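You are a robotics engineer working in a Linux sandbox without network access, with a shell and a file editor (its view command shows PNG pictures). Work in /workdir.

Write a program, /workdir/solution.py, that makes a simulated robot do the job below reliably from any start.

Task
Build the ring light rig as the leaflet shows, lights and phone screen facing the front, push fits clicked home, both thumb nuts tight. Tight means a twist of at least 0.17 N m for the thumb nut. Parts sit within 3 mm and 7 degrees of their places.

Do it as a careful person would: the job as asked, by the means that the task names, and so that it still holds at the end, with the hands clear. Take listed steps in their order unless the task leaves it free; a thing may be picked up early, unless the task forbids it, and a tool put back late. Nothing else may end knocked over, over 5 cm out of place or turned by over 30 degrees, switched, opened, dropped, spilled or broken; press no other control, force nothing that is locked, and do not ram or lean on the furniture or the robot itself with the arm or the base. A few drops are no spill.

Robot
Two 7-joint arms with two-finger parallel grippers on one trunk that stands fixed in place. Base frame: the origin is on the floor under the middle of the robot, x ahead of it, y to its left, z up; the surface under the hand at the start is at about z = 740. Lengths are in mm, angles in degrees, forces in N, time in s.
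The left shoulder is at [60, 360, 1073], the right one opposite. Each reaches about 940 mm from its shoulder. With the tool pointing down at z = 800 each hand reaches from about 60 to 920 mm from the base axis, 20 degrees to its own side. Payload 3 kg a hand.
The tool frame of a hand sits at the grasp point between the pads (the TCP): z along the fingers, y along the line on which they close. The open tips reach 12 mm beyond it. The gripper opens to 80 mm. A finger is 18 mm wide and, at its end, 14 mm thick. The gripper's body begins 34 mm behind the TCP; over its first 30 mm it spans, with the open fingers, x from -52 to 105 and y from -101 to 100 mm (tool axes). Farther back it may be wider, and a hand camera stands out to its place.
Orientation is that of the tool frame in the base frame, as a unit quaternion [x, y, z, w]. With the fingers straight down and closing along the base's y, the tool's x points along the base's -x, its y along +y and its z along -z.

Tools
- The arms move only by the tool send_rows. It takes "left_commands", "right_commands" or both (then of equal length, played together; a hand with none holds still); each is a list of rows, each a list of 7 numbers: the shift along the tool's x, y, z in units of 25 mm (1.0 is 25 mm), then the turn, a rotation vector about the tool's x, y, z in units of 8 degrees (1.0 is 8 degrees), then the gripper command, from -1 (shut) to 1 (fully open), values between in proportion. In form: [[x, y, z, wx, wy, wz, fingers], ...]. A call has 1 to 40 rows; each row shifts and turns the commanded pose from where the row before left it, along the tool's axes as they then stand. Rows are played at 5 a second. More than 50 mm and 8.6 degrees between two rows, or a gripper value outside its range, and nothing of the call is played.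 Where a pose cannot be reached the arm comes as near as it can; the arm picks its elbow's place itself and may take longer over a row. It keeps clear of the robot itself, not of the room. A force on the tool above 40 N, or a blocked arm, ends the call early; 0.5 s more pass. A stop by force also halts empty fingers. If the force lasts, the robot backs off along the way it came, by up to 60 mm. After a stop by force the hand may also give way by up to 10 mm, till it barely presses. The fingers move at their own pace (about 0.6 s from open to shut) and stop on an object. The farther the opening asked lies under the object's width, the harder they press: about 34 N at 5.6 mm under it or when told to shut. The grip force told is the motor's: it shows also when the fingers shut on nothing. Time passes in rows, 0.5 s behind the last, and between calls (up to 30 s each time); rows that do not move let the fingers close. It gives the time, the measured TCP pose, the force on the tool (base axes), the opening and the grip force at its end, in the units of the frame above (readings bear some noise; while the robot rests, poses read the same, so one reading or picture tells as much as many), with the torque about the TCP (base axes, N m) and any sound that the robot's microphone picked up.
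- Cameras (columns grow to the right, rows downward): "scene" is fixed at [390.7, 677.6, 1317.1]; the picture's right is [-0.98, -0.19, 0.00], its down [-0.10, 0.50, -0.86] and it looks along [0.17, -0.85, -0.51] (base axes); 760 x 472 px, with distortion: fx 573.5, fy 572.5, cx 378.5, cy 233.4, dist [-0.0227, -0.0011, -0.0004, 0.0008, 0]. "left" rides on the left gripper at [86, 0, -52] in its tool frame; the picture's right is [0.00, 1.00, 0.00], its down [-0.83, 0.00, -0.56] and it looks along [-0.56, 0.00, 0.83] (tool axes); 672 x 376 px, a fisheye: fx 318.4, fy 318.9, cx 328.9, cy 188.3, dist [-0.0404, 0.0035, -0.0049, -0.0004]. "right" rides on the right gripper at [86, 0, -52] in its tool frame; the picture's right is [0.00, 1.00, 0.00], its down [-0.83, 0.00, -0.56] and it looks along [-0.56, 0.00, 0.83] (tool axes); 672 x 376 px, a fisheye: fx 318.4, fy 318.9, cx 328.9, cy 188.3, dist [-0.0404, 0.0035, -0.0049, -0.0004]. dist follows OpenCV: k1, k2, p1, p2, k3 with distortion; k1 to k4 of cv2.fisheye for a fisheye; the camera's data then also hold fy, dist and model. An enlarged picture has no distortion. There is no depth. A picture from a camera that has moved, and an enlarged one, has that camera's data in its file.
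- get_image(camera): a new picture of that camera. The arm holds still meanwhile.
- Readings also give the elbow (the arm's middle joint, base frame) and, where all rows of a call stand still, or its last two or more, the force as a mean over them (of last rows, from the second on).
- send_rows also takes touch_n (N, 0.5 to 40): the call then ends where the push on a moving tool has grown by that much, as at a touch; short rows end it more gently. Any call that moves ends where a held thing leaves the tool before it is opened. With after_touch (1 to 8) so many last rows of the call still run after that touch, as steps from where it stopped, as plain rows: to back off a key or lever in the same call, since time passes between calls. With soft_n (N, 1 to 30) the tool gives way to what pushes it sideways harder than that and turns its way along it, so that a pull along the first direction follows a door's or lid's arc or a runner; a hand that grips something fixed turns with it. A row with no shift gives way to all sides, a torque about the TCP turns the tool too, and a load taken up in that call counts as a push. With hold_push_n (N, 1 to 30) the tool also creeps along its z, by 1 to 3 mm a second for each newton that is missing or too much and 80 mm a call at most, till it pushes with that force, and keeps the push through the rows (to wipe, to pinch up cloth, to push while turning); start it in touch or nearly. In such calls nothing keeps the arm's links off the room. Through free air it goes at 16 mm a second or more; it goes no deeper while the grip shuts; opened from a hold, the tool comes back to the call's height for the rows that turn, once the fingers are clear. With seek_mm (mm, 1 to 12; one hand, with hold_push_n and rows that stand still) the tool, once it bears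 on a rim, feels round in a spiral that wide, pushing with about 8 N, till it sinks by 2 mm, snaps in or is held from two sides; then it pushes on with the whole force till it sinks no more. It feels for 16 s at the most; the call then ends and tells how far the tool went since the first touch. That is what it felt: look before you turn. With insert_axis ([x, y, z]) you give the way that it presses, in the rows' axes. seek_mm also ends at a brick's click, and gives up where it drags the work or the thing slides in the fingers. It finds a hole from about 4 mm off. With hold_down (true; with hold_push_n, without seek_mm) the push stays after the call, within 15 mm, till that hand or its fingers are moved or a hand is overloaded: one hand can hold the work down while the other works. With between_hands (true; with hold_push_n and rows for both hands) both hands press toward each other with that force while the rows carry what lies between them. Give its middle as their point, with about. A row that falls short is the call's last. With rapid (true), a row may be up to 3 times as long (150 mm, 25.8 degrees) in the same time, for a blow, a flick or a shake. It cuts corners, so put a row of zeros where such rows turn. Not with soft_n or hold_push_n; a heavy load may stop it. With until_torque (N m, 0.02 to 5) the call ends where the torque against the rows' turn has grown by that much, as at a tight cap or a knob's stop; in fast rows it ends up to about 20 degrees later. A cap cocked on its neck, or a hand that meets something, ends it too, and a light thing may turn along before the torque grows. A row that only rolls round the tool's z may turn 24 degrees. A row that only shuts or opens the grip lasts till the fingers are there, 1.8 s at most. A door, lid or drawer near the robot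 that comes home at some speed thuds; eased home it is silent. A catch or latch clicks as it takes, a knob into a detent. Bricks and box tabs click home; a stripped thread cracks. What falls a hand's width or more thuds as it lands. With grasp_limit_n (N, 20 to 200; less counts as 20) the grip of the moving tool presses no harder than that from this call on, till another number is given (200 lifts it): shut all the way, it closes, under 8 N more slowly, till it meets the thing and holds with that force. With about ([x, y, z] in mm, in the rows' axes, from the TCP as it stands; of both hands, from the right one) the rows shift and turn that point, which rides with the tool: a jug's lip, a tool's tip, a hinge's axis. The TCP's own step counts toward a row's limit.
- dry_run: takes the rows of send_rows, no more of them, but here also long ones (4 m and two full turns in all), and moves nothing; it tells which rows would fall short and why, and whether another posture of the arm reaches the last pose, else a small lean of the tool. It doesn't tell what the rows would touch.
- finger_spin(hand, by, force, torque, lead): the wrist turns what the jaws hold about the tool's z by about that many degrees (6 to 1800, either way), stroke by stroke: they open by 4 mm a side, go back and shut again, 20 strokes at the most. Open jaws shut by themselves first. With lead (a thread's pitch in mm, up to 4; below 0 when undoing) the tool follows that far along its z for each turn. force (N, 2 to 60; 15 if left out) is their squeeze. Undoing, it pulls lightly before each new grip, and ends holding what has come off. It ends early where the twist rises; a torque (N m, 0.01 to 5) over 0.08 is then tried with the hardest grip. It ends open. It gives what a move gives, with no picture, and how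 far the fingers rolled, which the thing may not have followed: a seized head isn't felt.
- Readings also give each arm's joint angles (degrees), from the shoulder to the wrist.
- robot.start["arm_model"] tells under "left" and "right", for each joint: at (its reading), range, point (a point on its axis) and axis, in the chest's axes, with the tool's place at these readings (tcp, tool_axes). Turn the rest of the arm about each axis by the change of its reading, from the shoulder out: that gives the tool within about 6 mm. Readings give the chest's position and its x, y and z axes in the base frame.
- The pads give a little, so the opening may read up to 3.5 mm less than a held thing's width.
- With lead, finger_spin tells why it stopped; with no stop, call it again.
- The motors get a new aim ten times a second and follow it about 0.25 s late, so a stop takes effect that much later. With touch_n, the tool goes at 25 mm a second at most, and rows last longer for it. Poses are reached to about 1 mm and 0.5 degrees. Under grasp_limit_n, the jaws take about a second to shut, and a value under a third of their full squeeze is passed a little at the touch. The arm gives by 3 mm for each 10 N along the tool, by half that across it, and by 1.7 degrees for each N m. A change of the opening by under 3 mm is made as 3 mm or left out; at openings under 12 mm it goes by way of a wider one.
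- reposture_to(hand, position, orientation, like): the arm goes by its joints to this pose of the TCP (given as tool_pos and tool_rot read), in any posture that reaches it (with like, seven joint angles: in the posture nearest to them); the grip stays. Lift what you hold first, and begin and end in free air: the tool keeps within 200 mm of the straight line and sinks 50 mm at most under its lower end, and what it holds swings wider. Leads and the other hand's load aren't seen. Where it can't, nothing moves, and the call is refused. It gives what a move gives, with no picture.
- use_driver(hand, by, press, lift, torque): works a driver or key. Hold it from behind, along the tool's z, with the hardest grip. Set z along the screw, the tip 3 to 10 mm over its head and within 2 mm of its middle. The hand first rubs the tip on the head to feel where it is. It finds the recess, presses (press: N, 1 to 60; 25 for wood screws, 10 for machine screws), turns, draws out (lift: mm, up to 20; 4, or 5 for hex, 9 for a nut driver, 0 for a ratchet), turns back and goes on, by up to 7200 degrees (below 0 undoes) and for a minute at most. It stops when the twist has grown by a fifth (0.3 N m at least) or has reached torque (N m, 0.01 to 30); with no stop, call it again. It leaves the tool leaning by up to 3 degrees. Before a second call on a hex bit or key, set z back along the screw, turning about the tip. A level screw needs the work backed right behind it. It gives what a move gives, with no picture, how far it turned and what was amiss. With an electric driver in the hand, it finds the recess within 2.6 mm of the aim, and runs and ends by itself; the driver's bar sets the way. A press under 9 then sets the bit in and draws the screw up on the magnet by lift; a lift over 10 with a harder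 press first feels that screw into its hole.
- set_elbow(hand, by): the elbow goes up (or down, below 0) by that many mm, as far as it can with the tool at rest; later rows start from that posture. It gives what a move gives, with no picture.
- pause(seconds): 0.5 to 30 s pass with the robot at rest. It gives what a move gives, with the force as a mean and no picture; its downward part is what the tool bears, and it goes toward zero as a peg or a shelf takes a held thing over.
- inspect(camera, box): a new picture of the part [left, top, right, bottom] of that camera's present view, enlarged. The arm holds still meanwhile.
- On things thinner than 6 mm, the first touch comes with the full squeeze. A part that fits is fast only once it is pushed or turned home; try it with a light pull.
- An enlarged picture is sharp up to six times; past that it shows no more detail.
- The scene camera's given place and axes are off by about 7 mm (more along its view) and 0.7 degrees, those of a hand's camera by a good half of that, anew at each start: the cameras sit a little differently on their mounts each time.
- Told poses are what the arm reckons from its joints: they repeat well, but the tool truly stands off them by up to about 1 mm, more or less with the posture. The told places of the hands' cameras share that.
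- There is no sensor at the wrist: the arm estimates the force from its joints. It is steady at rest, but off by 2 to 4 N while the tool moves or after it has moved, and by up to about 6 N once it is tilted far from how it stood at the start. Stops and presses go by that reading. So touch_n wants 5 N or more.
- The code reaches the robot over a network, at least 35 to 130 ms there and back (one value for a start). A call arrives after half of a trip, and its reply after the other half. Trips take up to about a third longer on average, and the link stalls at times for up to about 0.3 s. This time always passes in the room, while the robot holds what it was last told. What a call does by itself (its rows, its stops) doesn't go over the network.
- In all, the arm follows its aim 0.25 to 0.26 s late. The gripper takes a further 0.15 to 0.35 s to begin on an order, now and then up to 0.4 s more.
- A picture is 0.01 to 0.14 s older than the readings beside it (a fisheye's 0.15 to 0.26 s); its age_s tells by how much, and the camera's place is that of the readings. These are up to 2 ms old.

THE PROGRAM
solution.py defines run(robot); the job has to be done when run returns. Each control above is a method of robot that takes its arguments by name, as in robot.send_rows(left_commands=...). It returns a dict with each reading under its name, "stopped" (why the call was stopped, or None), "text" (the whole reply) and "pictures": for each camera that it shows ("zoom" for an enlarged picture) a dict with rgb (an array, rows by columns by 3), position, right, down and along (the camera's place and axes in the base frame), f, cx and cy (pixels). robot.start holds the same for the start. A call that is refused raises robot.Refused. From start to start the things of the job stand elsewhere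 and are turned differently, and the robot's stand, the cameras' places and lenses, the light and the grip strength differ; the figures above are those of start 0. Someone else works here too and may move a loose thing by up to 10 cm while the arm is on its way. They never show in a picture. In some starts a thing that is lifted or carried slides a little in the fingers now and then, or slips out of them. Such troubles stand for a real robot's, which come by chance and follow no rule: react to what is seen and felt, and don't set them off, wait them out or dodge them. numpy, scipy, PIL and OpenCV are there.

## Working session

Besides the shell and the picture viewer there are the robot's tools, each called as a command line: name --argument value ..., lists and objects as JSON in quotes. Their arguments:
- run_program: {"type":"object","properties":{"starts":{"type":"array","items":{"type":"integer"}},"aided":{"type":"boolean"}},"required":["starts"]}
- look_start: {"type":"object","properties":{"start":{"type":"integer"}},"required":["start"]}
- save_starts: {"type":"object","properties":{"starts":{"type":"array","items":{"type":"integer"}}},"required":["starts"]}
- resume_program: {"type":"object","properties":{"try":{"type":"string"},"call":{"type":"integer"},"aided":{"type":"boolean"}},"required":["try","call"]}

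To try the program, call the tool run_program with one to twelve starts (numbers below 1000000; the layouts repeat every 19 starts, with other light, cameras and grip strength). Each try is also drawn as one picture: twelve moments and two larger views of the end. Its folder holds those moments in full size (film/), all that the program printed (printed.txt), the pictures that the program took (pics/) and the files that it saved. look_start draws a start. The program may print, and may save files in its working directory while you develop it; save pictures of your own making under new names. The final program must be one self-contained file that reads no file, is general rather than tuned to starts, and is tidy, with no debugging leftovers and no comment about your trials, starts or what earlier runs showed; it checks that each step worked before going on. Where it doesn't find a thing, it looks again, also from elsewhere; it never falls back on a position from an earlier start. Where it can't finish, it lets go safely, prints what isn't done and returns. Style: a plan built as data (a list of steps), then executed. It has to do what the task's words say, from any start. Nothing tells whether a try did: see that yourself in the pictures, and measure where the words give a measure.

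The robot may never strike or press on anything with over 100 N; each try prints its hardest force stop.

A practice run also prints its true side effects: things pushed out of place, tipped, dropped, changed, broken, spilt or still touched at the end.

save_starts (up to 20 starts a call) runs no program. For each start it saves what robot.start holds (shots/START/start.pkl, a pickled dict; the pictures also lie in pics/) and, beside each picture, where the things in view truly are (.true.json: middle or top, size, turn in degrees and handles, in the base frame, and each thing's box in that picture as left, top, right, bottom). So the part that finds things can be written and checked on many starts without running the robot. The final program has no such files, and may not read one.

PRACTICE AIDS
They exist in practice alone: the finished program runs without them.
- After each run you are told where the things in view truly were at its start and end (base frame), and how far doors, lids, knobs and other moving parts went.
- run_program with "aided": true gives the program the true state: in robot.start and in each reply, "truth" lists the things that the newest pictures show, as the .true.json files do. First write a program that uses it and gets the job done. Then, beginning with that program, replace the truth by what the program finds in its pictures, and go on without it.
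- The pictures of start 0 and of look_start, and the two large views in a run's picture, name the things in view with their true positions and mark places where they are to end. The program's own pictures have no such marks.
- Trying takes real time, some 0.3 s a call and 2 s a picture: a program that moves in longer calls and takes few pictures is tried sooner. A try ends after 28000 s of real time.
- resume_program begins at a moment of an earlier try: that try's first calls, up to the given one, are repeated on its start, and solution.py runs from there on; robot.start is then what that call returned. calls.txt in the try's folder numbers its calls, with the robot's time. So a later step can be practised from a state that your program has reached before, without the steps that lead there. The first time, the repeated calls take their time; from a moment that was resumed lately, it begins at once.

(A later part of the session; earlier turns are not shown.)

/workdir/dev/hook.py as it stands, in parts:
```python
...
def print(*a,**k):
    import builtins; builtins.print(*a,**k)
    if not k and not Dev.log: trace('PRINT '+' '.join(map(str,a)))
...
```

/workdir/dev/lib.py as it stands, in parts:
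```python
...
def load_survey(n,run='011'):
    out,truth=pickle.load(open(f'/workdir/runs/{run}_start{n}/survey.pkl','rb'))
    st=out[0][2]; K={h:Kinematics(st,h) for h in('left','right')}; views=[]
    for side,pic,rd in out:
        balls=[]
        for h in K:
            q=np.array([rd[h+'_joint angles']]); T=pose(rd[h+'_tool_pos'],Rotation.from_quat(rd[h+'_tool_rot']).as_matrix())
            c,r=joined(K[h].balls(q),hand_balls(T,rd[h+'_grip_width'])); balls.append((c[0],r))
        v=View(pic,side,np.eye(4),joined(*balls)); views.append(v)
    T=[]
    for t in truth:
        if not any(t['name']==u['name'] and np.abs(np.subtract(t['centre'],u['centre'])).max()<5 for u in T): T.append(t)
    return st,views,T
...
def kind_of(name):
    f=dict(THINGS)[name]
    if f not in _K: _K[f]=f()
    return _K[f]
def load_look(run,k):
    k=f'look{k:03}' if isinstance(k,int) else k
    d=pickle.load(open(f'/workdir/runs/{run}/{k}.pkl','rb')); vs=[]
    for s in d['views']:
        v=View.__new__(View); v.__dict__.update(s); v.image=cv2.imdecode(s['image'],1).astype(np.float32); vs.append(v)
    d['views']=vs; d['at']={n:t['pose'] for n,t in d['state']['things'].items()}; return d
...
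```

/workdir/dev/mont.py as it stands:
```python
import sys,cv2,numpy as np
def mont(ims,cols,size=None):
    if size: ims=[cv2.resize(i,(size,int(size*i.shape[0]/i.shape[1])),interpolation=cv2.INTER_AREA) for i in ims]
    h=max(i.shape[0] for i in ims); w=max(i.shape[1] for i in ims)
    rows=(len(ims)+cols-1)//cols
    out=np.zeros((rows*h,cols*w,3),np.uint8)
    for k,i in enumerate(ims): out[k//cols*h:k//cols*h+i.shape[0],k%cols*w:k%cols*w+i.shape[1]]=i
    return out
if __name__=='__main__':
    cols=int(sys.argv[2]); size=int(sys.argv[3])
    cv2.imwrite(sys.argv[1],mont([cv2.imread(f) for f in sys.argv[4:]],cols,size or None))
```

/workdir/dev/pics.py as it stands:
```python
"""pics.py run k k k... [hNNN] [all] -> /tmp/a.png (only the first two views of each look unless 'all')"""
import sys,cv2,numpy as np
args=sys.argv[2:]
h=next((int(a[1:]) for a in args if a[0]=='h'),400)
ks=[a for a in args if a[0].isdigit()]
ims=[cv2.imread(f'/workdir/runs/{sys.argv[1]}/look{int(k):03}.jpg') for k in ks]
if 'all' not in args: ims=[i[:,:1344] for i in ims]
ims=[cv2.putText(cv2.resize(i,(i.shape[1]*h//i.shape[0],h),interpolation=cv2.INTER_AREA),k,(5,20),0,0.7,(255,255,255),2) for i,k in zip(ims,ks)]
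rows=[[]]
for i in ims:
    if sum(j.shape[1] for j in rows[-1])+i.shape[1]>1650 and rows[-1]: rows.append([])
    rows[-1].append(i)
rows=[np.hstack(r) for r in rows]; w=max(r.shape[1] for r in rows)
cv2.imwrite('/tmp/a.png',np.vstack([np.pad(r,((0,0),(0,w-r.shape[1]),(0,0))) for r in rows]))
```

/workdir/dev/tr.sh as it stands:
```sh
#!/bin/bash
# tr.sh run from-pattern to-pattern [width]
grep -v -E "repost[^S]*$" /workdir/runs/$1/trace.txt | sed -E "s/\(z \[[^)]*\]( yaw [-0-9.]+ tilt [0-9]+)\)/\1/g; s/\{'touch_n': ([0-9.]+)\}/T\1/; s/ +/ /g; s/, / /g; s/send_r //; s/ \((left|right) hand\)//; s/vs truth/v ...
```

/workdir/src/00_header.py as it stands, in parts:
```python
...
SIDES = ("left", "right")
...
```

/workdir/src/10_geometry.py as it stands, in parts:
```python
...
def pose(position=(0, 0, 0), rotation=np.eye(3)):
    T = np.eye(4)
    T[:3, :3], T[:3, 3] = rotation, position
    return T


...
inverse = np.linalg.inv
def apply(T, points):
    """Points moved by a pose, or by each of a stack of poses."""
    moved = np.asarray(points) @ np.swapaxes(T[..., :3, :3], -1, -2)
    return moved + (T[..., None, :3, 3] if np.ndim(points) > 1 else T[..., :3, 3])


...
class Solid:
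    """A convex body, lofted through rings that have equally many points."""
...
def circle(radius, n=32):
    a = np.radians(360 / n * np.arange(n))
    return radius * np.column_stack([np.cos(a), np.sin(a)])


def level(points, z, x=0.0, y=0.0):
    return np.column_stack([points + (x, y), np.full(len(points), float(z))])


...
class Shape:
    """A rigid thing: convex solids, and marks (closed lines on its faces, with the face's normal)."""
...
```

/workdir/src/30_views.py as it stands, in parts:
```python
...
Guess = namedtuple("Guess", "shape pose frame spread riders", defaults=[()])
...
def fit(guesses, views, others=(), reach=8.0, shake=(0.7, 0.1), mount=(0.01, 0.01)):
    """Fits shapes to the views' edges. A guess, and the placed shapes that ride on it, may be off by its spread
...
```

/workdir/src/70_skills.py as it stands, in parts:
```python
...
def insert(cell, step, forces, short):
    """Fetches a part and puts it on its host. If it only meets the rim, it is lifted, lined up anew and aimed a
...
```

```bash
cd /workdir && dev/tr.sh 024_start0 "step 9" "zzzz" 190 | head -90
```

```text
[510] ===== step 9 foam windshield (cpu 220)
[510] route right 1.5 grasp [ 0. 0. 22.] [ 0. 0.7 -0.7] w38
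[513] r 1 -> [618.0 -143.4 808.0] F[0.3 -1.0 0.3] M[-0.03 -0.24 -0.06] w54.0/0
[515] #40 locate: foam windshield [ 589.8 -104.2 758.8] vs [-0.2 -0.2 0.8] yaw 126.0 tilt 88
[516] r 4 T8.0 -> [588.8 -103.2 759.0] F[0.2 -0.8 0.7] M[0.0 -0.12 0.01] w54.0/0
[517] r 1 -> [588.9 -103.4 758.9] F[0.2 -0.7 1.1] M[-0.08 -0.12 0.02] w38.1/0
[518] r 1 -> [588.9 -103.4 758.9] F[0.3 -0.8 1.1] M[-0.07 -0.11 0.02] w34.3/0 STOP row 1: the held thing left the tool
[519] r 5 -> [588.8 -103.5 799.3] F[-1.1 -0.1 0.2] M[-0.01 -0.16 0.07] w34.3/1
[528] #41 fit [0.43 0.43] [0.51 0.64]: foam windshield [539.8 368.2 993. ] vs [-0.2 1.2 1. ] yaw -135.0 tilt 2; microphone [539.5 366.2 904.1] vs [-0.5 -0.8 0.1] yaw -163.0 tilt 0
[528] foam windshield off [-1.4 2.4 56.4 2.3 0.5 0. ]
[529] r 4 T8.0 -> [539.5 364.4 966.7] F[-0.1 -1.1 -0.9] M[0.18 -0.18 0.0] w34.3/1
[534] #42 fit [0.52 0.42] [0.53 0.7 ]: foam windshield [538.7 365.8 968.5] vs [-1.3 0.8 0.5] yaw -135.0 tilt 0; microphone [539.2 366.4 904.1] vs [-0.8 -0.6 0.1] yaw -163.0 tilt 0
[534] foam windshield off [ 0.1 -0.7 31.8 0.5 -0.1 -0. ]
[535] r 1 T8.0 -> [539.3 365.6 963.7] F[0.0 -0.9 -1.0] M[0.02 -0.4 0.22] w34.3/1
[537] r 1 T8.0 -> [540.7 365.3 962.7] F[0.4 -1.3 -0.4] M[0.01 -0.18 0.08] w34.3/1
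[539] r 16 T8.0 -> [540.7 365.1 939.7] F[1.0 0.3 0.4] M[0.02 -0.16 0.11] w34.3/1
[544] #43 fit [0.13 0.43] [0.18 0.75]: foam windshield [541.5 367.6 940.8] vs [ 2.5 3.6 -11.2] yaw -136.0 tilt 14; microphone [542.1 366.3 902.4] vs [-0.9 -0.7 0.4] yaw -165.0 tilt 1
[544] #44 fit [0.3 0.43] [0.46 0.75]: foam windshield [539.9 365. 952.5] vs [0.9 1. 0.5] yaw -136.0 tilt 14; microphone [542.1 366.7 902.4] vs [-0.9 -0.3 0.4] yaw -165.0 tilt 1
[544] lowered [-0. 3.2 18.6 17. -0.1 0. ]
[545] r 3 -> [540.4 365.1 958.4] F[-0.5 -1.1 -1.9] M[0.09 -0.33 -0.02] w34.3/0
[550] #45 fit [0.61 0.41] [0.61 0.7 ]: foam windshield [537.7 363.8 966.9] vs [-0.3 -0.2 1.9] yaw -136.0 tilt 14; microphone [541.5 366.2 904. ] vs [-0.5 0.2 0. ] yaw -164.0 tilt 0
[550] foam windshield off [-0.6 1.5 31.1 14.9 -0.7 0. ]
[551] r 5 T8.0 -> [542.8 366.0 959.2] F[0.5 0.1 0.1] M[-0.17 -0.3 0.05] w34.4/1
[553] r 1 T8.0 -> [542.1 365.9 960.3] F[0.6 -0.3 0.5] M[-0.2 -0.1 0.11] w34.3/1
[558] #46 fit [0.67 0.42] [0.65 0.68]: foam windshield [539.3 363.8 964.3] vs [ 0.3 -0.2 0.3] yaw -137.0 tilt 8; microphone [541.9 366.2 903.5] vs [-0.1 0.2 -0.5] yaw -164.0 tilt 0
[558] foam windshield off [-0.2 -0.8 28.4 7.1 0.7 0. ]
[558] PRINT foam windshield: the foam windshield has slid too far in the fingers
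[563] l 1 -> [620.0 -114.9 907.5] F[-2.1 -2.6 1.5] M[0.43 -0.54 0.13] w52.5/0
[566] #47 handover [array([0.4]) array([0.64]) array([0.64]) array([0.65]) array([0.25])]: foam windshield [ 589. -183.7 884.1] vs [-1. 0.3 0.1] yaw -42.0 tilt 46
[566] PRINT foam windshield: the foam windshield has slid in the fingers
[570] r 4 T8.0 -> [530.2 -212.6 770.9] F[0.7 -0.5 0.2] M[0.0 -0.05 0.08] w34.4/1
[571] r 14 T8.0 -> [529.5 -212.9 752.3] F[-1.2 -1.0 2.5] M[0.0 -0.28 0.07] w34.3/1
[572] r 1 -> [529.6 -213.0 752.3] F[-2.6 -1.6 4.3] M[-0.14 -0.09 -0.04] w52.2/0
[573] r 6 -> [530.1 -212.6 811.0] F[0.2 -0.6 -0.2] M[0.17 -0.13 0.07] w52.2/0
[575] #48 locate: foam windshield [ 520.6 -217.5 763. ] vs [-1.4 -0.5 0. ] yaw -150.0 tilt 0
[575] route left 0.0 grasp [ 0. 0. 22.] [ 0. -0. -1.] w38
[578] l 1 -> [520.4 -217.5 831.7] F[-1.2 -0.9 -0.1] M[0.16 -0.26 -0.06] w52.5/0
[580] #49 locate: foam windshield [ 520.8 -217.4 763. ] vs [-1.2 -0.4 0. ] yaw -150.0 tilt 0
[581] l 4 T8.0 -> [520.8 -217.6 762.3] F[-0.7 -0.2 0.4] M[-0.01 -0.17 0.11] w52.5/0
[582] l 1 -> [520.8 -217.6 762.2] F[-0.6 -0.2 0.4] M[0.01 -0.16 0.11] w38.5/0
[583] l 1 -> [520.8 -217.6 762.2] F[-0.6 -0.2 0.4] M[0.01 -0.17 0.11] w33.5/0 STOP row 1: the held thing left the tool
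[584] l 4 -> [520.7 -217.2 802.4] F[-0.5 -0.4 -2.5] M[0.08 -0.14 0.0] w33.5/1
[593] #50 fit [0.5 0.49] [0.52 0.56]: foam windshield [541.2 367.9 990.8] vs [-1.8 1.9 -0.2] yaw -106.0 tilt 0; microphone [545.4 364.7 904. ] vs [-0.6 -0.3 0. ] yaw -166.0 tilt 0
[593] foam windshield off [ 4. -0.9 54.3 1. 1.4 0. ]
[594] l 3 T8.0 -> [546.1 363.5 968.8] F[-1.4 -1.1 0.0] M[0.24 -0.26 -0.12] w33.5/1
[596] l 1 T8.0 -> [546.2 362.8 968.0] F[-1.4 -1.2 -0.9] M[0.09 -0.23 -0.01] w33.5/1
[601] #51 fit [0.47 0.47] [0.49 0.6 ]: foam windshield [545.3 365.3 968.3] vs [-1.7 1.3 -0.7] yaw -108.0 tilt 2; microphone [545.3 365.1 903.7] vs [-0.7 0.1 -0.3] yaw -166.0 tilt 0
[601] foam windshield off [-0.3 -0.5 32. -1.4 -0. -0. ]
[602] l 1 T8.0 -> [546.3 363.3 964.9] F[-1.9 -0.7 -2.7] M[0.04 -0.38 0.02] w33.5/1
[604] l 16 T8.0 -> [545.0 363.9 941.7] F[-2.8 -0.3 1.2] M[0.32 -0.47 0.07] w33.7/2
[609] #52 fit [0.59 0.47] [0.57 0.61]: foam windshield [544.9 368.4 950.6] vs [-1.1 2.4 -1.4] yaw -102.0 tilt 0; microphone [545.2 366.6 901.8] vs [-0.8 0.6 -1.2] yaw -166.0 tilt 0
[609] lowered [ 0.3 -1. 16.4 -0.9 1.3 -0. ]
[610] l 3 -> [544.2 361.7 958.2] F[-3.5 -2.4 -9.8] M[-0.08 -0.37 -0.13] w34.4/3
[615] #53 fit [0.54 0.47] [0.55 0.56]: foam windshield [543.8 363.9 962.8] vs [-1.2 1.9 -0.2] yaw -101.0 tilt 1; microphone [543.6 365.1 910.7] vs [-0.4 1.1 -1.3] yaw -165.0 tilt 4
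[615] foam windshield off [-0.4 -0.5 19.6 2.2 -0.1 -0. ]
[616] l 2 T8.0 -> [544.9 361.9 974.4] F[0.6 -0.7 -4.0] M[0.19 -0.02 -0.05] w36.1/10
[618] l 1 T8.0 -> [544.0 360.7 973.2] F[-0.3 -0.1 -2.2] M[0.06 0.0 -0.04] w36.1/10
[623] #54 fit [0.65 0.48] [0.67 0.59]: foam windshield [542.7 360.8 977. ] vs [-1.3 0.8 0. ] yaw -100.0 tilt 2; microphone [544.8 366.8 903.7] vs [-1.2 -0.2 -0.3] yaw -166.0 tilt 0
[623] foam windshield off [-0.4 5.9 40.8 -1.7 1.1 0. ]
[624] l 2 T8.0 -> [545.9 366.2 960.6] F[-1.8 -0.4 -0.5] M[0.07 -0.27 0.17] w36.3/10
[626] l 1 T8.0 -> [546.2 367.5 960.6] F[-2.0 -1.2 -1.6] M[0.16 -0.36 0.09] w36.3/10
[631] #55 fit [0.67 0.48] [0.7 0.6]: foam windshield [545.1 367. 964.6] vs [-0.9 -0. 0.6] yaw -101.0 tilt 0; microphone [544.9 366.7 903.7] vs [-1.1 -0.3 -0.3] yaw -166.0 tilt 0
[631] foam windshield off [-0.2 0.2 28.4 0.9 0.1 -0. ]
[632] l 1 T8.0 -> [546.5 367.5 960.7] F[-2.7 -2.0 -1.9] M[0.34 -0.43 0.0] w36.3/10
[634] l 1 T8.0 -> [546.8 366.1 960.7] F[-2.8 -2.5 -1.3] M[0.39 -0.35 0.09] w36.3/10
[636] l 16 T8.0 -> [548.1 366.6 952.5] F[-2.1 3.0 2.2] M[0.02 -0.34 0.1] w36.3/10 STOP row 9: touch
[641] #56 fit [0.64 0.48] [0.67 0.62]: foam windshield [546.9 366.5 956.3] vs [-1.1 0.5 0.3] yaw -101.0 tilt 1; microphone [546.8 367.1 901.6] vs [-1.2 0.1 -0.4] yaw -166.0 tilt 1
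[641] lowered [-0.4 1.1 22.2 -2. -0.8 0. ]
[642] l 2 -> [547.2 366.0 968.0] F[-1.6 0.4 -2.6] M[0.08 -0.34 -0.11] w36.3/10
[647] #57 fit [0.67 0.47] [0.69 0.62]: foam windshield [545.9 365.9 971.5] vs [-1.1 -0.1 0.5] yaw -101.0 tilt 1; microphone [545.8 366.2 904. ] vs [-1.2 -0.8 0. ] yaw -166.0 tilt 0
[647] foam windshield off [-0.2 0.3 35. -0.2 -0.5 0. ]
[648] l 1 T8.0 -> [547.1 366.2 965.6] F[-0.4 0.2 -2.2] M[0.1 -0.12 0.11] w36.3/10
[650] l 1 T8.0 -> [547.0 366.2 964.3] F[-1.0 -0.6 -2.0] M[0.18 -0.26 0.1] w36.3/10
[655] #58 fit [0.67 0.47] [0.7 0.62]: foam windshield [545.8 366. 968.1] vs [-1.2 0. 0.1] yaw -101.0 tilt 0; microphone [545.7 366.3 903.9] vs [-1.3 -0.7 -0.1] yaw -166.0 tilt 0
[655] foam windshield off [-0.4 0.4 31.6 -0.1 -0. 0. ]
[656] l 1 T8.0 -> [546.8 367.2 961.3] F[-0.5 -2.1 0.1] M[0.32 -0.07 0.01] w36.3/10
[658] l 1 T8.0 -> [546.5 368.2 960.9] F[-1.3 -1.8 -0.7] M[0.32 -0.2 0.04] w36.3/10
[660] l 1 T8.0 -> [545.5 368.1 961.1] F[-0.7 -0.8 -0.5] M[0.22 -0.09 0.11] w36.3/10
[662] l 16 T8.0 -> [545.6 368.1 937.0] F[-0.4 -1.6 0.5] M[0.29 -0.05 0.27] w36.3/10
[667] #59 fit [0.63 0.49] [0.68 0.67]: foam windshield [544.6 368. 940.5] vs [-1.4 -0. 0.5] yaw -101.0 tilt 0; microphone [544.8 367.1 903.7] vs [-1.2 0.1 0.7] yaw -165.0 tilt 0
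[667] lowered [ 0.5 -0.6 4.3 0. 0.1 -0. ]
[668] l 1 -> [545.7 367.9 937.2] F[-0.1 -1.3 0.2] M[0.24 -0.01 0.18] w49.1/0
[669] l 5 -> [547.7 368.0 997.4] F[-1.1 -0.4 -1.3] M[0.19 -0.23 -0.08] w49.1/0
[674] #60 fit [0.15 0.5 ] [0.17 0.64]: foam windshield [549.2 367.5 952.9] vs [ 8.2 -1.5 -47.1] yaw -101.0 tilt 0; microphone [539.1 368.9 903.2] vs [-0.9 -0.1 -0.8] yaw -163.0 tilt 0
[674] #61 fit [0.16 0.5 ] [0.16 0.64]: foam windshield [549.2 367.7 953.1] vs [ 8.2 -1.3 -46.9] yaw -101.0 tilt 0; microphone [539.1 368.8 903.4] vs [-0.9 -0.2 -0.6] yaw -163.0 tilt 0
[674] foam windshield sits [-10.1 -1.2 17.2 0.6 -0.4 -0. ]
[674] PRINT foam windshield: the foam windshield is not on the microphone
[692] #62 survey table [ 390. -905.] mounts [array([-3.4 5.2 3.5 -0.3 -0.4 0. ]) array([ 2.5 3.3 -0.3 -0.4 -0.4 -0.1])]
[692] base [-0.8 -1.3 -0. ] ; leaflet [ 1.5 0.2 -0.5] ; ring ligh [-0.8 -0.5 0. ] ; cross bar [-1.3 -0.6 -0.5] ; phone [-0.4 -0.6 0. ] ; microphon [-1.7 0. -0. ] ; phone cra [-0.6 -0.8 -0.2]
[701] #63 survey table [ 390. -905.] mounts [array([-3.4 5.2 3.5 -0.3 -0.4 0. ]) array([ 2.5 3.3 -0.3 -0.4 -0.4 -0.1])]
```

```bash
cd /workdir && for r in 016_start1 024_start2; do echo == $r; dev/tr.sh $r "step 9" "step 10" 170 | head -40; done
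```

```text
== 016_start1
[404] ===== step 9 foam windshield (cpu 104)
[404] route left 3.1 grasp [ 0. 0. 12.] [ 0. -1. -0.3] w37
[408] l 1 -> [776.4 126.8 826.6] F[-1.4 -1.2 -1.5] M[-0.08 0.12 0.08] w53.5/0
[410] #37 locate: foam windshield [769.6 123.9 758.8] vs [ 0.6 -0.1 0.8] yaw -164.0 tilt 88
[411] l 4 T8.0 -> [758.7 120.9 758.7] F[-0.2 -0.2 0.5] M[-0.06 -0.11 0.28] w53.5/0
[412] l 1 -> [758.8 120.8 759.1] F[-0.1 0.1 0.8] M[-0.04 -0.05 0.19] w28.4/1 STOP row 1: the held thing left the tool
[413] l 1 -> [758.8 120.8 759.1] F[0.1 0.0 0.2] M[-0.04 -0.04 0.18] w53.5/0
[414] l 3 -> [776.7 127.0 827.1] F[-1.3 1.5 0.3] M[-0.1 0.0 0.09] w53.5/0
[414] PRINT the fingers shut to 28 mm on the foam windshield not to 37
[416] #38 locate: foam windshield [770.1 124.4 758.8] vs [0.1 0.4 0.8] yaw -164.0 tilt 88
[416] route left 3.3 grasp [ 0. 0. 12.] [ 0. 1. -0.3] w37
[419] l 1 -> [777.1 126.1 826.8] F[1.0 0.5 0.0] M[-0.06 0.27 -0.27] w53.5/0
[421] #39 locate: foam windshield [770. 124.9 758.8] vs [0. 0.9 0.8] yaw -164.0 tilt 88
[422] l 4 T8.0 -> [759.6 121.8 758.3] F[0.5 -0.5 1.5] M[0.25 0.22 0.06] w53.5/0
[423] l 1 -> [759.4 122.3 759.0] F[-0.9 0.3 0.4] M[0.11 0.05 0.1] w28.1/2 STOP row 1: the held thing left the tool
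[424] l 1 -> [759.4 122.2 758.9] F[-1.0 0.4 0.4] M[0.11 0.05 0.1] w53.1/0
[425] l 3 -> [777.0 126.2 826.2] F[-1.0 0.3 -0.3] M[0.06 -0.07 0.02] w53.1/0
[425] PRINT the fingers shut to 28 mm on the foam windshield not to 37
[427] #40 locate: foam windshield [771.1 126.2 758.8] vs [0.1 1.2 0.8] yaw -164.0 tilt 88
[427] route left 3.5 grasp [ 0. 0. 24.] [ 0. 1. -0.] w37
[430] l 1 -> [772.1 126.2 829.1] F[-0.7 0.3 -0.9] M[0.15 -0.19 0.1] w53.1/0
[432] #41 locate: foam windshield [770.9 125.3 758.8] vs [-0.1 0.3 0.8] yaw -164.0 tilt 88
[433] l 4 T8.0 -> [771.4 125.9 758.7] F[-0.3 0.8 0.7] M[0.01 0.02 -0.04] w53.1/0
[434] l 1 -> [771.4 125.9 758.9] F[-0.2 0.5 1.1] M[0.01 0.02 0.0] w28.7/2
[435] l 1 -> [771.4 125.9 758.8] F[-0.4 0.7 0.6] M[0.0 0.01 0.0] w52.5/0
[436] l 3 -> [772.5 125.6 828.8] F[0.5 -0.1 -1.8] M[-0.01 0.04 0.11] w52.5/0
[436] PRINT the fingers shut to 29 mm on the foam windshield not to 37
[438] #42 locate: foam windshield [771.7 123.7 758.8] vs [-0.3 -0.3 0.8] yaw -74.0 tilt 90
[438] route left 3.6 grasp [ 0. 0. 24.] [ 0. 1. -0.] w37
[441] l 1 -> [772.7 124.1 828.8] F[0.0 0.3 -0.2] M[0.02 -0.22 0.09] w52.5/0
[443] #43 locate: foam windshield [772. 124.4 758.8] vs [-0. 0.4 0.8] yaw -74.0 tilt 90
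[444] l 4 T8.0 -> [772.8 123.9 759.3] F[2.2 -0.3 0.2] M[-0.03 0.11 0.2] w52.5/0
[445] l 1 -> [772.7 124.0 759.2] F[1.8 -0.4 0.5] M[0.0 0.08 0.22] w28.4/3
[446] l 1 -> [772.7 124.0 759.2] F[2.0 -0.3 0.0] M[-0.02 0.08 0.22] w53.5/0
[447] l 3 -> [772.7 124.2 827.9] F[0.3 -0.1 0.1] M[0.01 -0.04 0.07] w53.5/0
[447] PRINT the fingers shut to 28 mm on the foam windshield not to 37
[449] #44 locate: foam windshield [771.6 124.5 758.8] vs [0.6 0.5 0.8] yaw -73.0 tilt 90
[449] route left 4.8 grasp [ 0. 9. 12.] [ 0. -1. 0.] w37
[451] l 1 -> [760.6 121.2 838.0] F[-0.3 0.2 0.0] M[-0.08 -0.19 -0.06] w53.5/0
[453] #45 locate: foam windshield [771.6 124.4 758.8] vs [0.6 0.4 0.8] yaw -73.0 tilt 90
== 024_start2
[488] ===== step 9 foam windshield (cpu 203)
[488] route left 1.6 grasp [ 0. 0. 22.] [ 0. 0.9 -0.5] w38
[493] l 1 -> [523.6 -121.6 819.5] F[0.3 0.0 0.3] M[0.09 -0.06 0.0] w53.7/0
[495] #39 locate: foam windshield [ 557. -114.7 758.8] vs [-1. -0.7 0.8] yaw 12.0 tilt 88
[496] l 4 T8.0 -> [558.4 -114.1 758.5] F[-0.6 0.1 -0.3] M[-0.03 -0.15 0.02] w53.7/0
[497] l 1 -> [558.3 -114.1 758.4] F[-0.5 0.1 -0.4] M[-0.04 -0.16 0.01] w37.6/0
[498] l 1 -> [558.3 -114.0 758.4] F[-0.5 0.1 -0.4] M[-0.03 -0.15 0.0] w33.3/1 STOP row 1: the held thing left the tool
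[499] l 5 -> [558.2 -114.0 798.4] F[-0.7 -1.4 -0.7] M[0.22 -0.29 -0.01] w33.3/0
[508] #40 fit [0.46 0.54] [0.45 0.68]: foam windshield [551.1 340.9 992.1] vs [ 0.1 -1.1 0.1] yaw 30.0 tilt 2; microphone [551.1 341.7 903.7] vs [-0.9 -0.3 -0.3] yaw 1.0 
[508] #41 fit [0.46 0.54] [0.45 0.68]: foam windshield [551.1 340.9 992.1] vs [ 0.1 -1.1 0.1] yaw 30.0 tilt 2; microphone [551.1 341.7 903.7] vs [-0.9 -0.3 -0.3] yaw 1.0 
[508] foam windshield off [-1.2 1.7 55.9 2.4 0.3 -0. ]
[509] l 3 T8.0 -> [552.0 343.0 966.9] F[2.7 -0.7 1.1] M[-0.07 0.02 -0.22] w33.3/0
[511] l 1 T8.0 -> [550.9 343.7 967.2] F[-0.1 0.3 0.3] M[-0.07 -0.06 -0.04] w33.3/1
[516] #42 fit [0.43 0.55] [0.43 0.67]: foam windshield [550.6 342.1 968.5] vs [-0.4 -1.9 0.5] yaw 30.0 tilt 0; microphone [551. 341.8 903.8] vs [-1. -0.2 -0.2] yaw 1.0 ti
[516] #43 fit [0.43 0.55] [0.43 0.67]: foam windshield [550.6 342.1 968.5] vs [-0.4 -1.9 0.5] yaw 30.0 tilt 0; microphone [551.1 341.8 903.8] vs [-0.9 -0.2 -0.2] yaw 1.0 
[516] foam windshield off [ 0.4 0.6 32.2 0.7 0.3 0. ]
[517] l 1 T8.0 -> [551.9 343.1 963.1] F[1.1 -1.5 1.8] M[-0.02 -0.18 -0.11] w33.3/1
[519] l 16 T8.0 -> [552.0 343.9 939.9] F[0.9 -2.9 1.3] M[0.04 -0.06 -0.15] w33.4/1
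[524] #44 fit [0.3 0.55] [0.29 0.77]: foam windshield [551. 341.9 951.3] vs [-1. -1.1 0.3] yaw 29.0 tilt 8; microphone [552.3 344.4 897.3] vs [-0.7 0.4 0.3] yaw 1.0 tilt 
[524] #45 fit [0.27 0.55] [0.28 0.76]: foam windshield [549.7 341.7 950.6] vs [-2.3 -1.3 -0.4] yaw 29.0 tilt 8; microphone [552.6 344.7 897.1] vs [-0.4 0.7 0.1] yaw 1.0 t
[524] PRINT foam windshield: the foam windshield cannot be made out in the fingers
[529] l 4 T8.0 -> [463.4 -36.2 769.5] F[1.6 -1.0 1.6] M[0.1 -0.11 0.15] w33.1/0
[530] l 14 T8.0 -> [464.0 -37.0 754.8] F[0.9 -1.1 1.5] M[0.15 -0.05 0.02] w33.3/0 STOP row 14: touch
[531] l 1 -> [464.1 -36.9 754.9] F[1.0 -1.1 1.3] M[0.21 -0.1 0.03] w51.1/0
[532] l 5 -> [463.4 -69.4 805.3] F[2.9 -1.3 0.1] M[0.22 0.16 0.22] w51.3/0
[534] #46 locate: foam windshield NONE
[535] #47 search: foam windshield [468.9 -14.7 758.8] vs [-1.1 -0.7 0.8] yaw -1.0 tilt 90
[535] route left 1.4 grasp [ 0. 0. 22.] [ 0. 0.7 -0.7] w38
[537] l 1 -> [468.8 -63.1 808.1] F[1.9 -0.9 -0.2] M[0.28 -0.14 0.22] w54.3/0
[539] #48 locate: foam windshield [469. -15.1 758.8] vs [-1. -1.1 0.8] yaw -1.0 tilt 90
[540] l 4 T8.0 -> [468.7 -13.5 758.9] F[1.8 -2.6 0.8] M[0.37 -0.12 0.28] w54.3/0
[541] l 1 -> [468.7 -13.6 759.0] F[1.7 -2.5 0.7] M[0.35 -0.13 0.26] w38.2/0
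[542] l 1 -> [468.7 -14.0 759.2] F[1.1 -3.2 0.3] M[0.44 -0.16 0.23] w34.5/1
[543] l 5 -> [468.6 -15.1 799.2] F[1.3 -0.7 -0.7] M[0.23 -0.06 0.2] w34.5/1
[552] #49 fit [0.2 0.08] [0.24 0.11]: foam windshield [550.7 344.1 985.6] vs [ 41.7 279.1 227.6] yaw 6.0 tilt 90; microphone [551.9 339.1 899.6] vs [ 50.9 190.1 -6.4] yaw
[552] #50 fit [0.33 0.09] [0.29 0.11]: foam windshield [575.2 355.9 987.5] vs [ 66.2 290.9 229.5] yaw 6.0 tilt 90; microphone [551.8 339.7 899.6] vs [ 50.8 190.7 -6.4] ya
[554] PRINT foam windshield: the microphone cannot be made out
[563] #51 fit [0.16 0.53] [0.21 0.69]: foam windshield [504.3 148.4 986.4] vs [ -4.7 83.4 228.4] yaw 6.0 tilt 90; microphone [501. 149.3 906. ] vs [-0. 0.3 -0. ] yaw -40.
[563] #52 fit [0.2 0.53] [0.22 0.67]: foam windshield [527.5 156.4 987.2] vs [ 18.5 91.4 229.2] yaw 6.0 tilt 90; microphone [500.9 149.1 905.9] vs [-0.1 0.1 -0.1] yaw -40
[563] PRINT foam windshield: the foam windshield cannot be made out in the fingers
```

```bash
cd /workdir && python3 dev/pics.py 024_start0 42 43 55 56 h480 && python3 - <<'E'
import sys; sys.path.insert(0,'dev')
from lib import *
ims=[]
for run,k in (('024_start0',42),('024_start0',44),('024_start0',55),('024_start2',42)):
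    d=load_look(run,k); ims.append(np.vstack([cv2.resize(v.image[...,::-1].astype(np.uint8),(400,400)) for v in d['views'][:2]]))
cv2.imwrite('/tmp/b.png',np.hstack(ims))
E
```

```text
(no output)
```

View /tmp/b.png

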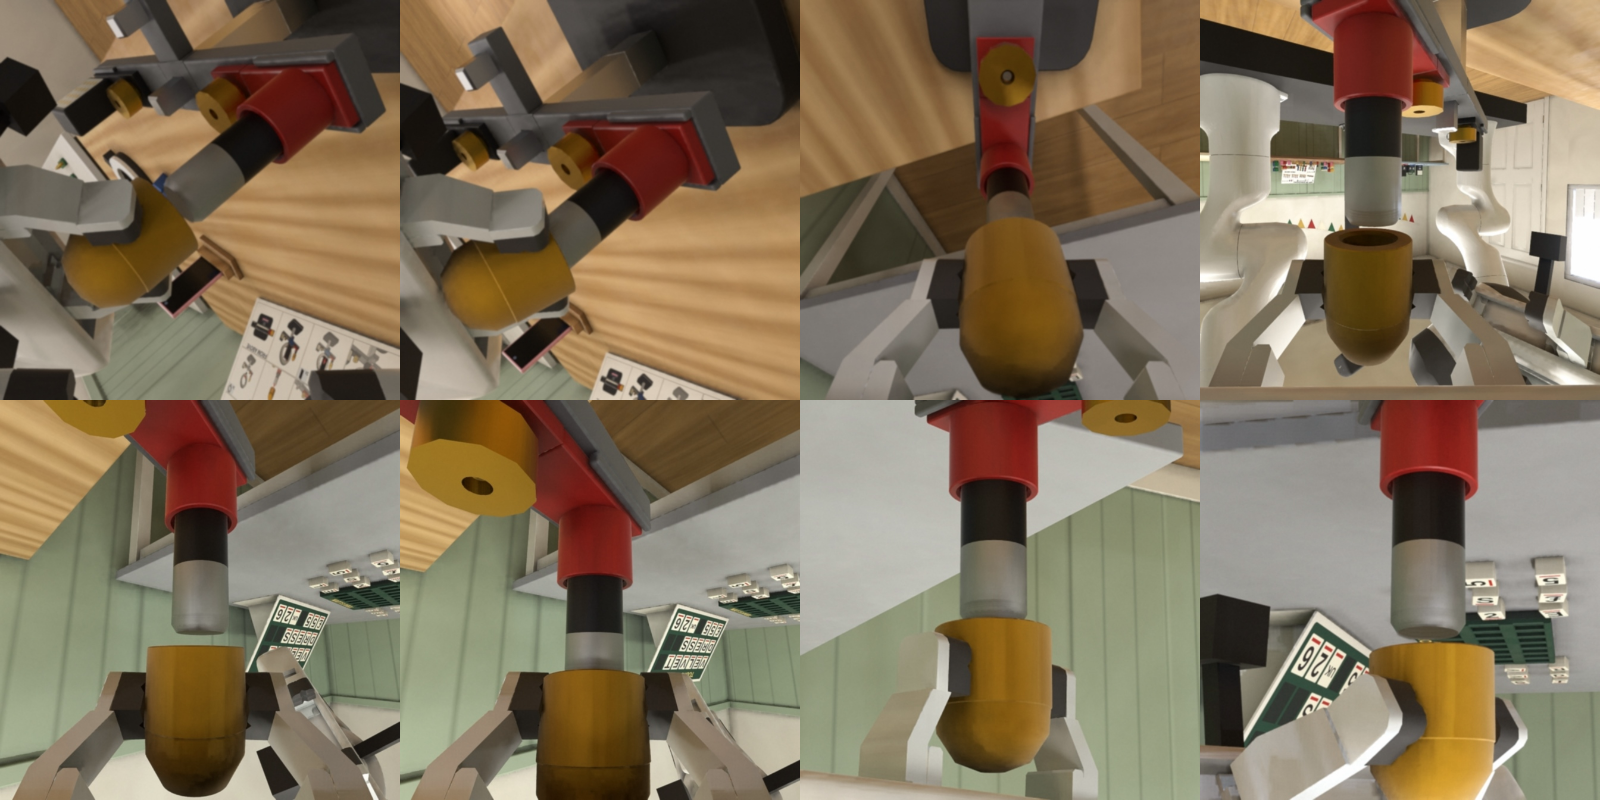

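```bash
cd /workdir && cat > /tmp/t.py <<'E'
import sys; sys.path.insert(0,'dev')
from lib import *
prof=[(18.9, 0), (18.9, 26), (18.2, 34), (15, 40), (10.5, 44), (4, 46)]
def shp(sx,sy,bore=13):
    return Shape([Solid([level(circle(r)*(sx,sy),z) for r,z in prof],'yellow',70)],[(level(circle(bore)*(sx,sy),0),-Z)])
S={(a,b):shp(a,b) for a,b in [(1,1),(.95,1),(.91,1),(.91,1.03),(.88,1)]}
for run,k in (('024_start0',41),('024_start0',42),('024_start0',50),('024_start0',51),('024_start2',40),('024_start2',42),('024_start2',44)):
    d=load_look(run,k); st=d['state']; i=[a['load'] is not None for a in st['arms']].index(True); h=SIDES[i]; rd=st['reading']
    tool=pose(rd[h+'_tool_pos'],Rotation.from_quat(rd[h+'_tool_rot']).as_matrix())
    T=d['poses'][0]; tr=[t for t in d['truth'] if 'foam' in t['name']][0]; mic=[t for t in d['truth'] if t['name']=='microphone'][0]
    L=inverse(tool)@T; print(run,k,'w',rd[h+'_grip_width'],'axis y in tool',apply(L,(0,0,22))[1].round(1),'x axis',L[:3,0].round(2))
    for key,s in S.items():
        g=Guess(s,T,tool,np.array([4,1.5,4,1,4,1.]))
        m=Guess(kind_of('microphone').shape,d['poses'][1],d['poses'][1],np.array([1,1,1,.1,.1,1.]))
        r=fit([g,m],d['views'],[],4)
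        e=apply(r.poses[0],(0,0,23))-tr['centre']-(apply(r.poses[1],(0,0,35.5))-mic['centre'])
        print('   ',key,r.support.round(2),'rel err',e.round(1),'y',apply(inverse(tool)@r.poses[0],(0,0,22))[1].round(1))
E
python3 /tmp/t.py
```

```text
024_start0 41 w 34.3 axis y in tool 1.2 x axis [ 0.01 -1.    0.01]
    (1, 1) [0.5  0.46] rel err [0.4 2.1 0.8] y 1.5
    (0.95, 1) [0.61 0.45] rel err [0.8 1.2 0.8] y 0.7
    (0.91, 1) [0.6  0.48] rel err [0.5 0.7 0.6] y 0.7
    (0.91, 1.03) [0.59 0.48] rel err [0.3 0.5 0.7] y 0.6
    (0.88, 1) [0.52 0.49] rel err [0.5 0.2 0.6] y 0.4
024_start0 42 w 34.3 axis y in tool 1.6 x axis [ 0.01 -1.    0.  ]
    (1, 1) [0.53 0.47] rel err [-0.6  1.4  0.3] y 1.7
    (0.95, 1) [0.56 0.46] rel err [0.1 0.6 0.2] y 0.8
    (0.91, 1) [0.6  0.48] rel err [0.1 0.2 0.1] y 0.6
    (0.91, 1.03) [0.59 0.48] rel err [-0.3 -0.1  0.1] y 0.6
    (0.88, 1) [0.55 0.49] rel err [ 0.1 -0.2  0.1] y 0.3
024_start0 50 w 33.5 axis y in tool 1.6 x axis [-0.    1.    0.03]
    (1, 1) [0.51 0.41] rel err [-1.2  2.1 -0.3] y 1.6
    (0.95, 1) [0.57 0.41] rel err [-0.9  1.2  0.1] y 1.1
    (0.91, 1) [0.66 0.41] rel err [-0.5  0.7  0.3] y 0.7
    (0.91, 1.03) [0.63 0.41] rel err [-0.4  1.1  0.3] y 0.7
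    (0.88, 1) [0.57 0.43] rel err [-0.5  0.3  0.3] y 0.5
024_start0 51 w 33.5 axis y in tool 1.5 x axis [-0.    1.    0.04]
    (1, 1) [0.48 0.39] rel err [-1.   1.3 -0.6] y 1.4
    (0.95, 1) [0.57 0.39] rel err [-0.6  0.4 -0.2] y 1.0
    (0.91, 1) [0.66 0.39] rel err [-0.3 -0.1 -0.1] y 0.5
    (0.91, 1.03) [0.62 0.38] rel err [-0.2  0.3 -0.1] y 0.6
    (0.88, 1) [0.57 0.39] rel err [-0.4 -0.4 -0.3] y 0.4
024_start2 40 w 33.3 axis y in tool 1.0 x axis [ 0.01 -1.    0.  ]
    (1, 1) [0.44 0.55] rel err [ 1.1 -0.9  0.4] y 1.4
    (0.95, 1) [0.47 0.48] rel err [0.4 0.2 0.8] y -0.2
    (0.91, 1) [0.61 0.54] rel err [0.5 0.6 0.3] y -0.3
    (0.91, 1.03) [0.59 0.52] rel err [0.8 0.7 0.4] y -0.3
    (0.88, 1) [0.57 0.56] rel err [ 0.6  0.8 -0. ] y -0.2
024_start2 42 w 33.3 axis y in tool 1.2 x axis [ 0.01 -1.   -0.  ]
    (1, 1) [0.43 0.46] rel err [ 0.5 -1.7  0.7] y 1.3
    (0.95, 1) [0.52 0.42] rel err [-0.1 -0.6  0.9] y 0.1
    (0.91, 1) [0.62 0.46] rel err [-0.  -0.3  0.6] y -0.1
    (0.91, 1.03) [0.6  0.45] rel err [ 0.4 -0.1  0.6] y 0.0
    (0.88, 1) [0.58 0.47] rel err [ 0.1 -0.1  0.3] y -0.1
024_start2 44 w 33.3 axis y in tool 1.1 x axis [ 0.01 -1.    0.01]
    (1, 1) [0.28 0.44] rel err [-1.2 -0.3  0.2] y -0.3
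    (0.95, 1) [0.38 0.45] rel err [-0.5 -0.1 -0.2] y -0.1
    (0.91, 1) [0.42 0.46] rel err [-0.3 -0.1 -0.4] y -0.0
    (0.91, 1.03) [0.41 0.46] rel err [-0.2 -0.1 -0.4] y -0.1
    (0.88, 1) [0.37 0.46] rel err [-0.2  0.1 -0.6] y -0.1
```

```bash
cd /workdir && for r in 018 019 020 021 022; do echo == $r; dev/tr.sh ${r}_start1 "step 9" "step 10" 150 | grep -v -E "fit \[|locate" | tail -14; done 2>/dev/null | head -70
```

```text
== 018
[441] l 13 T8.0 -> [770.7 -99.7 932.3] F[-2.3 4.6 5.0] M[-0.04 -0.06 -0.26] w33.7/2
[444] #43 down: foam windshield [ 770.3 -100.8 959.1] vs [-0.7 -1.8 10.1] yaw -161.0 tilt 5; microphone [ 770.8 -100.8 903.5] vs [-1.2 0.2 6.5] yaw 13
[444] [([772.0 -101.0 897.0] 3) ([771.0 -99.0 949.0] 5)]
[445] l 1 -> [770.3 -100.5 930.1] F[-1.2 2.4 0.1] M[-0.16 0.0 -0.23] w50.2/0
[448] #44 open: foam windshield [ 770.3 -100.8 959.1] vs [-0.7 2.2 22.1] yaw -164.0 tilt 0; microphone [ 770.8 -100.8 903.5] vs [-0.2 2.2 -0.5] yaw 13
[448] [([771.0 -103.0 904.0] 0) ([771.0 -103.0 937.0] 0)]
[449] l 6 -> [715.1 -114.8 947.8] F[-0.9 2.1 0.6] M[-0.26 0.0 -0.16] w50.2/0
[452] foam windshield sits [-2.5 0.4 4.3 -0. -0.9 0. ]
[455] r 1 -> [772.1 -102.0 1015.5] F[-0.5 -0.8 0.4] M[-0.02 -0.05 -0.09] w0.0/28
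[460] r 5 T8.0 -> [771.7 -101.4 983.0] F[-0.5 -0.6 -1.5] M[0.03 -0.09 -0.07] w0.0/28
[461] r 40 T31.0 -> [773.6 -98.9 964.8] F[-0.5 -0.8 4.0] M[0.11 -0.13 -0.08] w0.0/28 HEARD snap STOP row 40: touch
[462] r 7 -> [771.9 -101.2 1013.0] F[-0.8 -0.4 -0.5] M[0.0 -0.16 -0.03] w0.0/28
[463] r 1 -> [772.1 -101.3 1013.3] F[-0.7 -0.6 -0.7] M[0.01 -0.16 -0.02] w60.4/0
[466] foam windshield sits [ 0.1 0.1 0.6 -0. -0.1 -0. ]
== 019
[429] l 11 T8.0 -> [770.0 -102.5 932.6] F[-2.4 1.7 0.8] M[-0.13 -0.09 -0.37] w36.0/0
[430] l 1 -> [770.2 -101.9 933.0] F[-2.2 1.9 0.6] M[-0.2 -0.07 -0.27] w48.2/0
[431] l 5 -> [715.8 -117.3 951.5] F[-0.9 1.7 0.6] M[-0.28 -0.21 -0.25] w48.2/0
[434] foam windshield sits [-2.3 3.6 21.1 -1.5 -4.6 0. ]
[434] PRINT foam windshield: the foam windshield is not on the microphone
[451] #41 survey table [ 400. -895.] mounts [array([-1.5 -2.1 4.9 -0.3 -0.1 -0.1]) array([ 1.8 -0.9 1.5 -0.3 0.3 0.5])]
[451] base [ 1. -0.5 -0. ] ; leaflet [ 3. -1.8 -0.5] ; ring ligh [0.3 0.6 0. ] ; cross bar [ 0.5 -0.8 -0.5] ; phone [0.5 0.5 0. ] ; microphon [ 1.1 -0
[460] #42 survey table [ 400. -895.] mounts [array([-1.5 -2.1 4.9 -0.3 -0.1 -0.1]) array([ 1.8 -0.9 1.5 -0.3 0.3 0.5])]
[460] base [ 1. -0.5 -0. ] ; leaflet [ 3. -1.8 -0.5] ; ring ligh [0. 0.4 0. ] ; cross bar [ 0.5 -0.8 -0.5] ; phone [0.3 0.5 0. ] ; microphon [ 1.1 -0.
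[460] PRINT foam windshield: not found: foam windshield
[477] #43 survey table [ 400. -895.] mounts [array([-1.5 -2.1 4.9 -0.3 -0.1 -0.1]) array([ 1.8 -0.9 1.5 -0.3 0.3 0.5])]
[477] base [ 1. -0.5 -0. ] ; leaflet [ 3. -1.8 -0.5] ; ring ligh [0.4 0.3 0. ] ; cross bar [ 0.5 -0.8 -0.5] ; phone [0.7 0.2 0. ] ; microphon [ 1.1 -0
[477] PRINT foam windshield: no hand can get at the foam windshield
[479] PRINT Not done: foam windshield ring light phone cradle phone
== 020
[404] ===== step 9 foam windshield (cpu 1)
[404] route left 3.2 grasp [ 0. 0. 14.] [ 0. -1. -0.3] w37
[407] l 1 -> [778.2 127.6 826.9] F[-0.4 -0.3 -0.7] M[-0.03 0.16 -0.06] w53.5/0
[410] l 4 T8.0 -> [760.8 121.4 758.5] F[-0.1 -0.6 0.6] M[0.13 0.24 0.07] w53.5/0
[411] l 1 -> [761.0 121.4 758.7] F[-0.7 -0.1 1.4] M[0.05 0.29 0.18] w25.7/3
[412] l 4 -> [760.5 121.4 798.1] F[-0.1 0.0 -1.8] M[0.05 0.11 -0.04] w25.7/3
[418] l 1 -> [772.6 -101.7 983.2] F[-1.8 1.8 0.6] M[-0.2 0.04 -0.48] w30.0/0 HEARD thud
[419] l 1 -> [772.6 -101.7 983.2] F[-1.8 1.9 0.6] M[-0.2 0.04 -0.48] w35.0/0
[422] foam windshield off [ 0.8 32.5 51.5 -24.7 1.6 -0. ]
[422] PRINT foam windshield: the foam windshield has slid too far in the fingers
[422] PRINT foam windshield: there is no place to lay the foam windshield down
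[422] PRINT foam windshield: there is no place to lay the foam windshield down
[422] PRINT there is no place to lay the foam windshield down
[424] PRINT Not done: foam windshield ring light phone cradle phone
== 021
[617] PEEK above (-3 0): foam-mic [-4. 3. 59.] tilt 1 mic z 904.0 believed z 59.0 w 35.0 2.8
[618] l 15 T8.0 -> [761.7 -102.7 931.5] F[-1.9 1.5 1.0] M[-0.25 0.0 -0.3] w34.6/1 STOP row 9: the held thing left the tool
[620] PEEK down: foam-mic [-5. 0. 49.] tilt 16 mic z 901.0 believed z 50.3 w 34.6 1.0
[621] l 9 -> [763.8 -101.2 956.1] F[-2.2 2.3 -0.6] M[-0.11 -0.06 -0.32] w34.6/1
[624] foam windshield off [ 1.6 2.7 38.2 -3.9 -0. -0. ]
[625] l 2 T8.0 -> [768.3 -102.4 949.6] F[-3.0 1.6 0.6] M[-0.43 -0.03 -0.3] w34.6/0
[627] l 1 T8.0 -> [767.3 -101.8 950.1] F[-2.5 2.4 0.4] M[-0.36 0.02 -0.48] w34.6/1
[630] foam windshield off [-0.6 -0.4 32.5 -0.1 -0. 0. ]
[631] l 1 T8.0 -> [766.5 -101.0 946.3] F[-3.1 2.2 1.0] M[-0.21 -0.1 -0.52] w34.6/0
[633] l 3 -> [766.6 -104.4 946.0] F[-2.9 1.6 0.3] M[-0.12 -0.22 -0.18] w34.6/1
[635] PEEK above (0 -3): foam-mic [ 0. 1. 59.] tilt 8 mic z 904.0 believed z 59.0 w 34.6 0.6
[636] l 15 T8.0 -> [766.6 -105.0 922.9] F[-1.6 -0.2 -0.4] M[0.06 -0.02 -0.03] w35.0/3
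[638] PEEK down: foam-mic [ 0. 0. 37.] tilt 2 mic z 904.0 believed z 36.3 w 35.0 2.6
[639] l 12 -> [767.2 -102.1 948.8] F[-3.0 1.4 -1.1] M[-0.12 -0.28 -0.32] w34.6/0 STOP row 9: the held thing left the tool
== 022
[424] l 4 T8.0 -> [768.0 -104.2 959.2] F[-1.7 1.2 0.5] M[-0.26 -0.11 -0.34] w35.0/2
[429] foam windshield off [ 0.1 -0.5 31.9 -0.1 0.3 -0. ]
[430] l 1 T8.0 -> [767.6 -104.8 956.0] F[-2.1 2.1 0.5] M[-0.26 -0.03 -0.4] w35.0/2
[432] l 16 T8.0 -> [767.5 -104.2 932.2] F[-1.7 1.8 0.2] M[-0.05 -0.12 -0.36] w35.0/2
[437] lowered [-1.3 0. 5.6 0.5 -0.3 -0. ]
[438] l 1 -> [767.5 -104.2 932.5] F[-1.8 1.8 0.2] M[-0.05 -0.12 -0.36] w51.2/0
[439] l 6 -> [712.0 -119.3 947.9] F[-1.1 2.2 0.9] M[-0.23 0.02 -0.33] w51.2/0
[442] foam windshield sits [-2.3 0.4 4.2 0.2 -1. -0. ]
[445] r 1 -> [771.8 -101.6 1015.1] F[-0.2 -1.2 0.1] M[0.11 0.0 -0.1] w0.0/28
```

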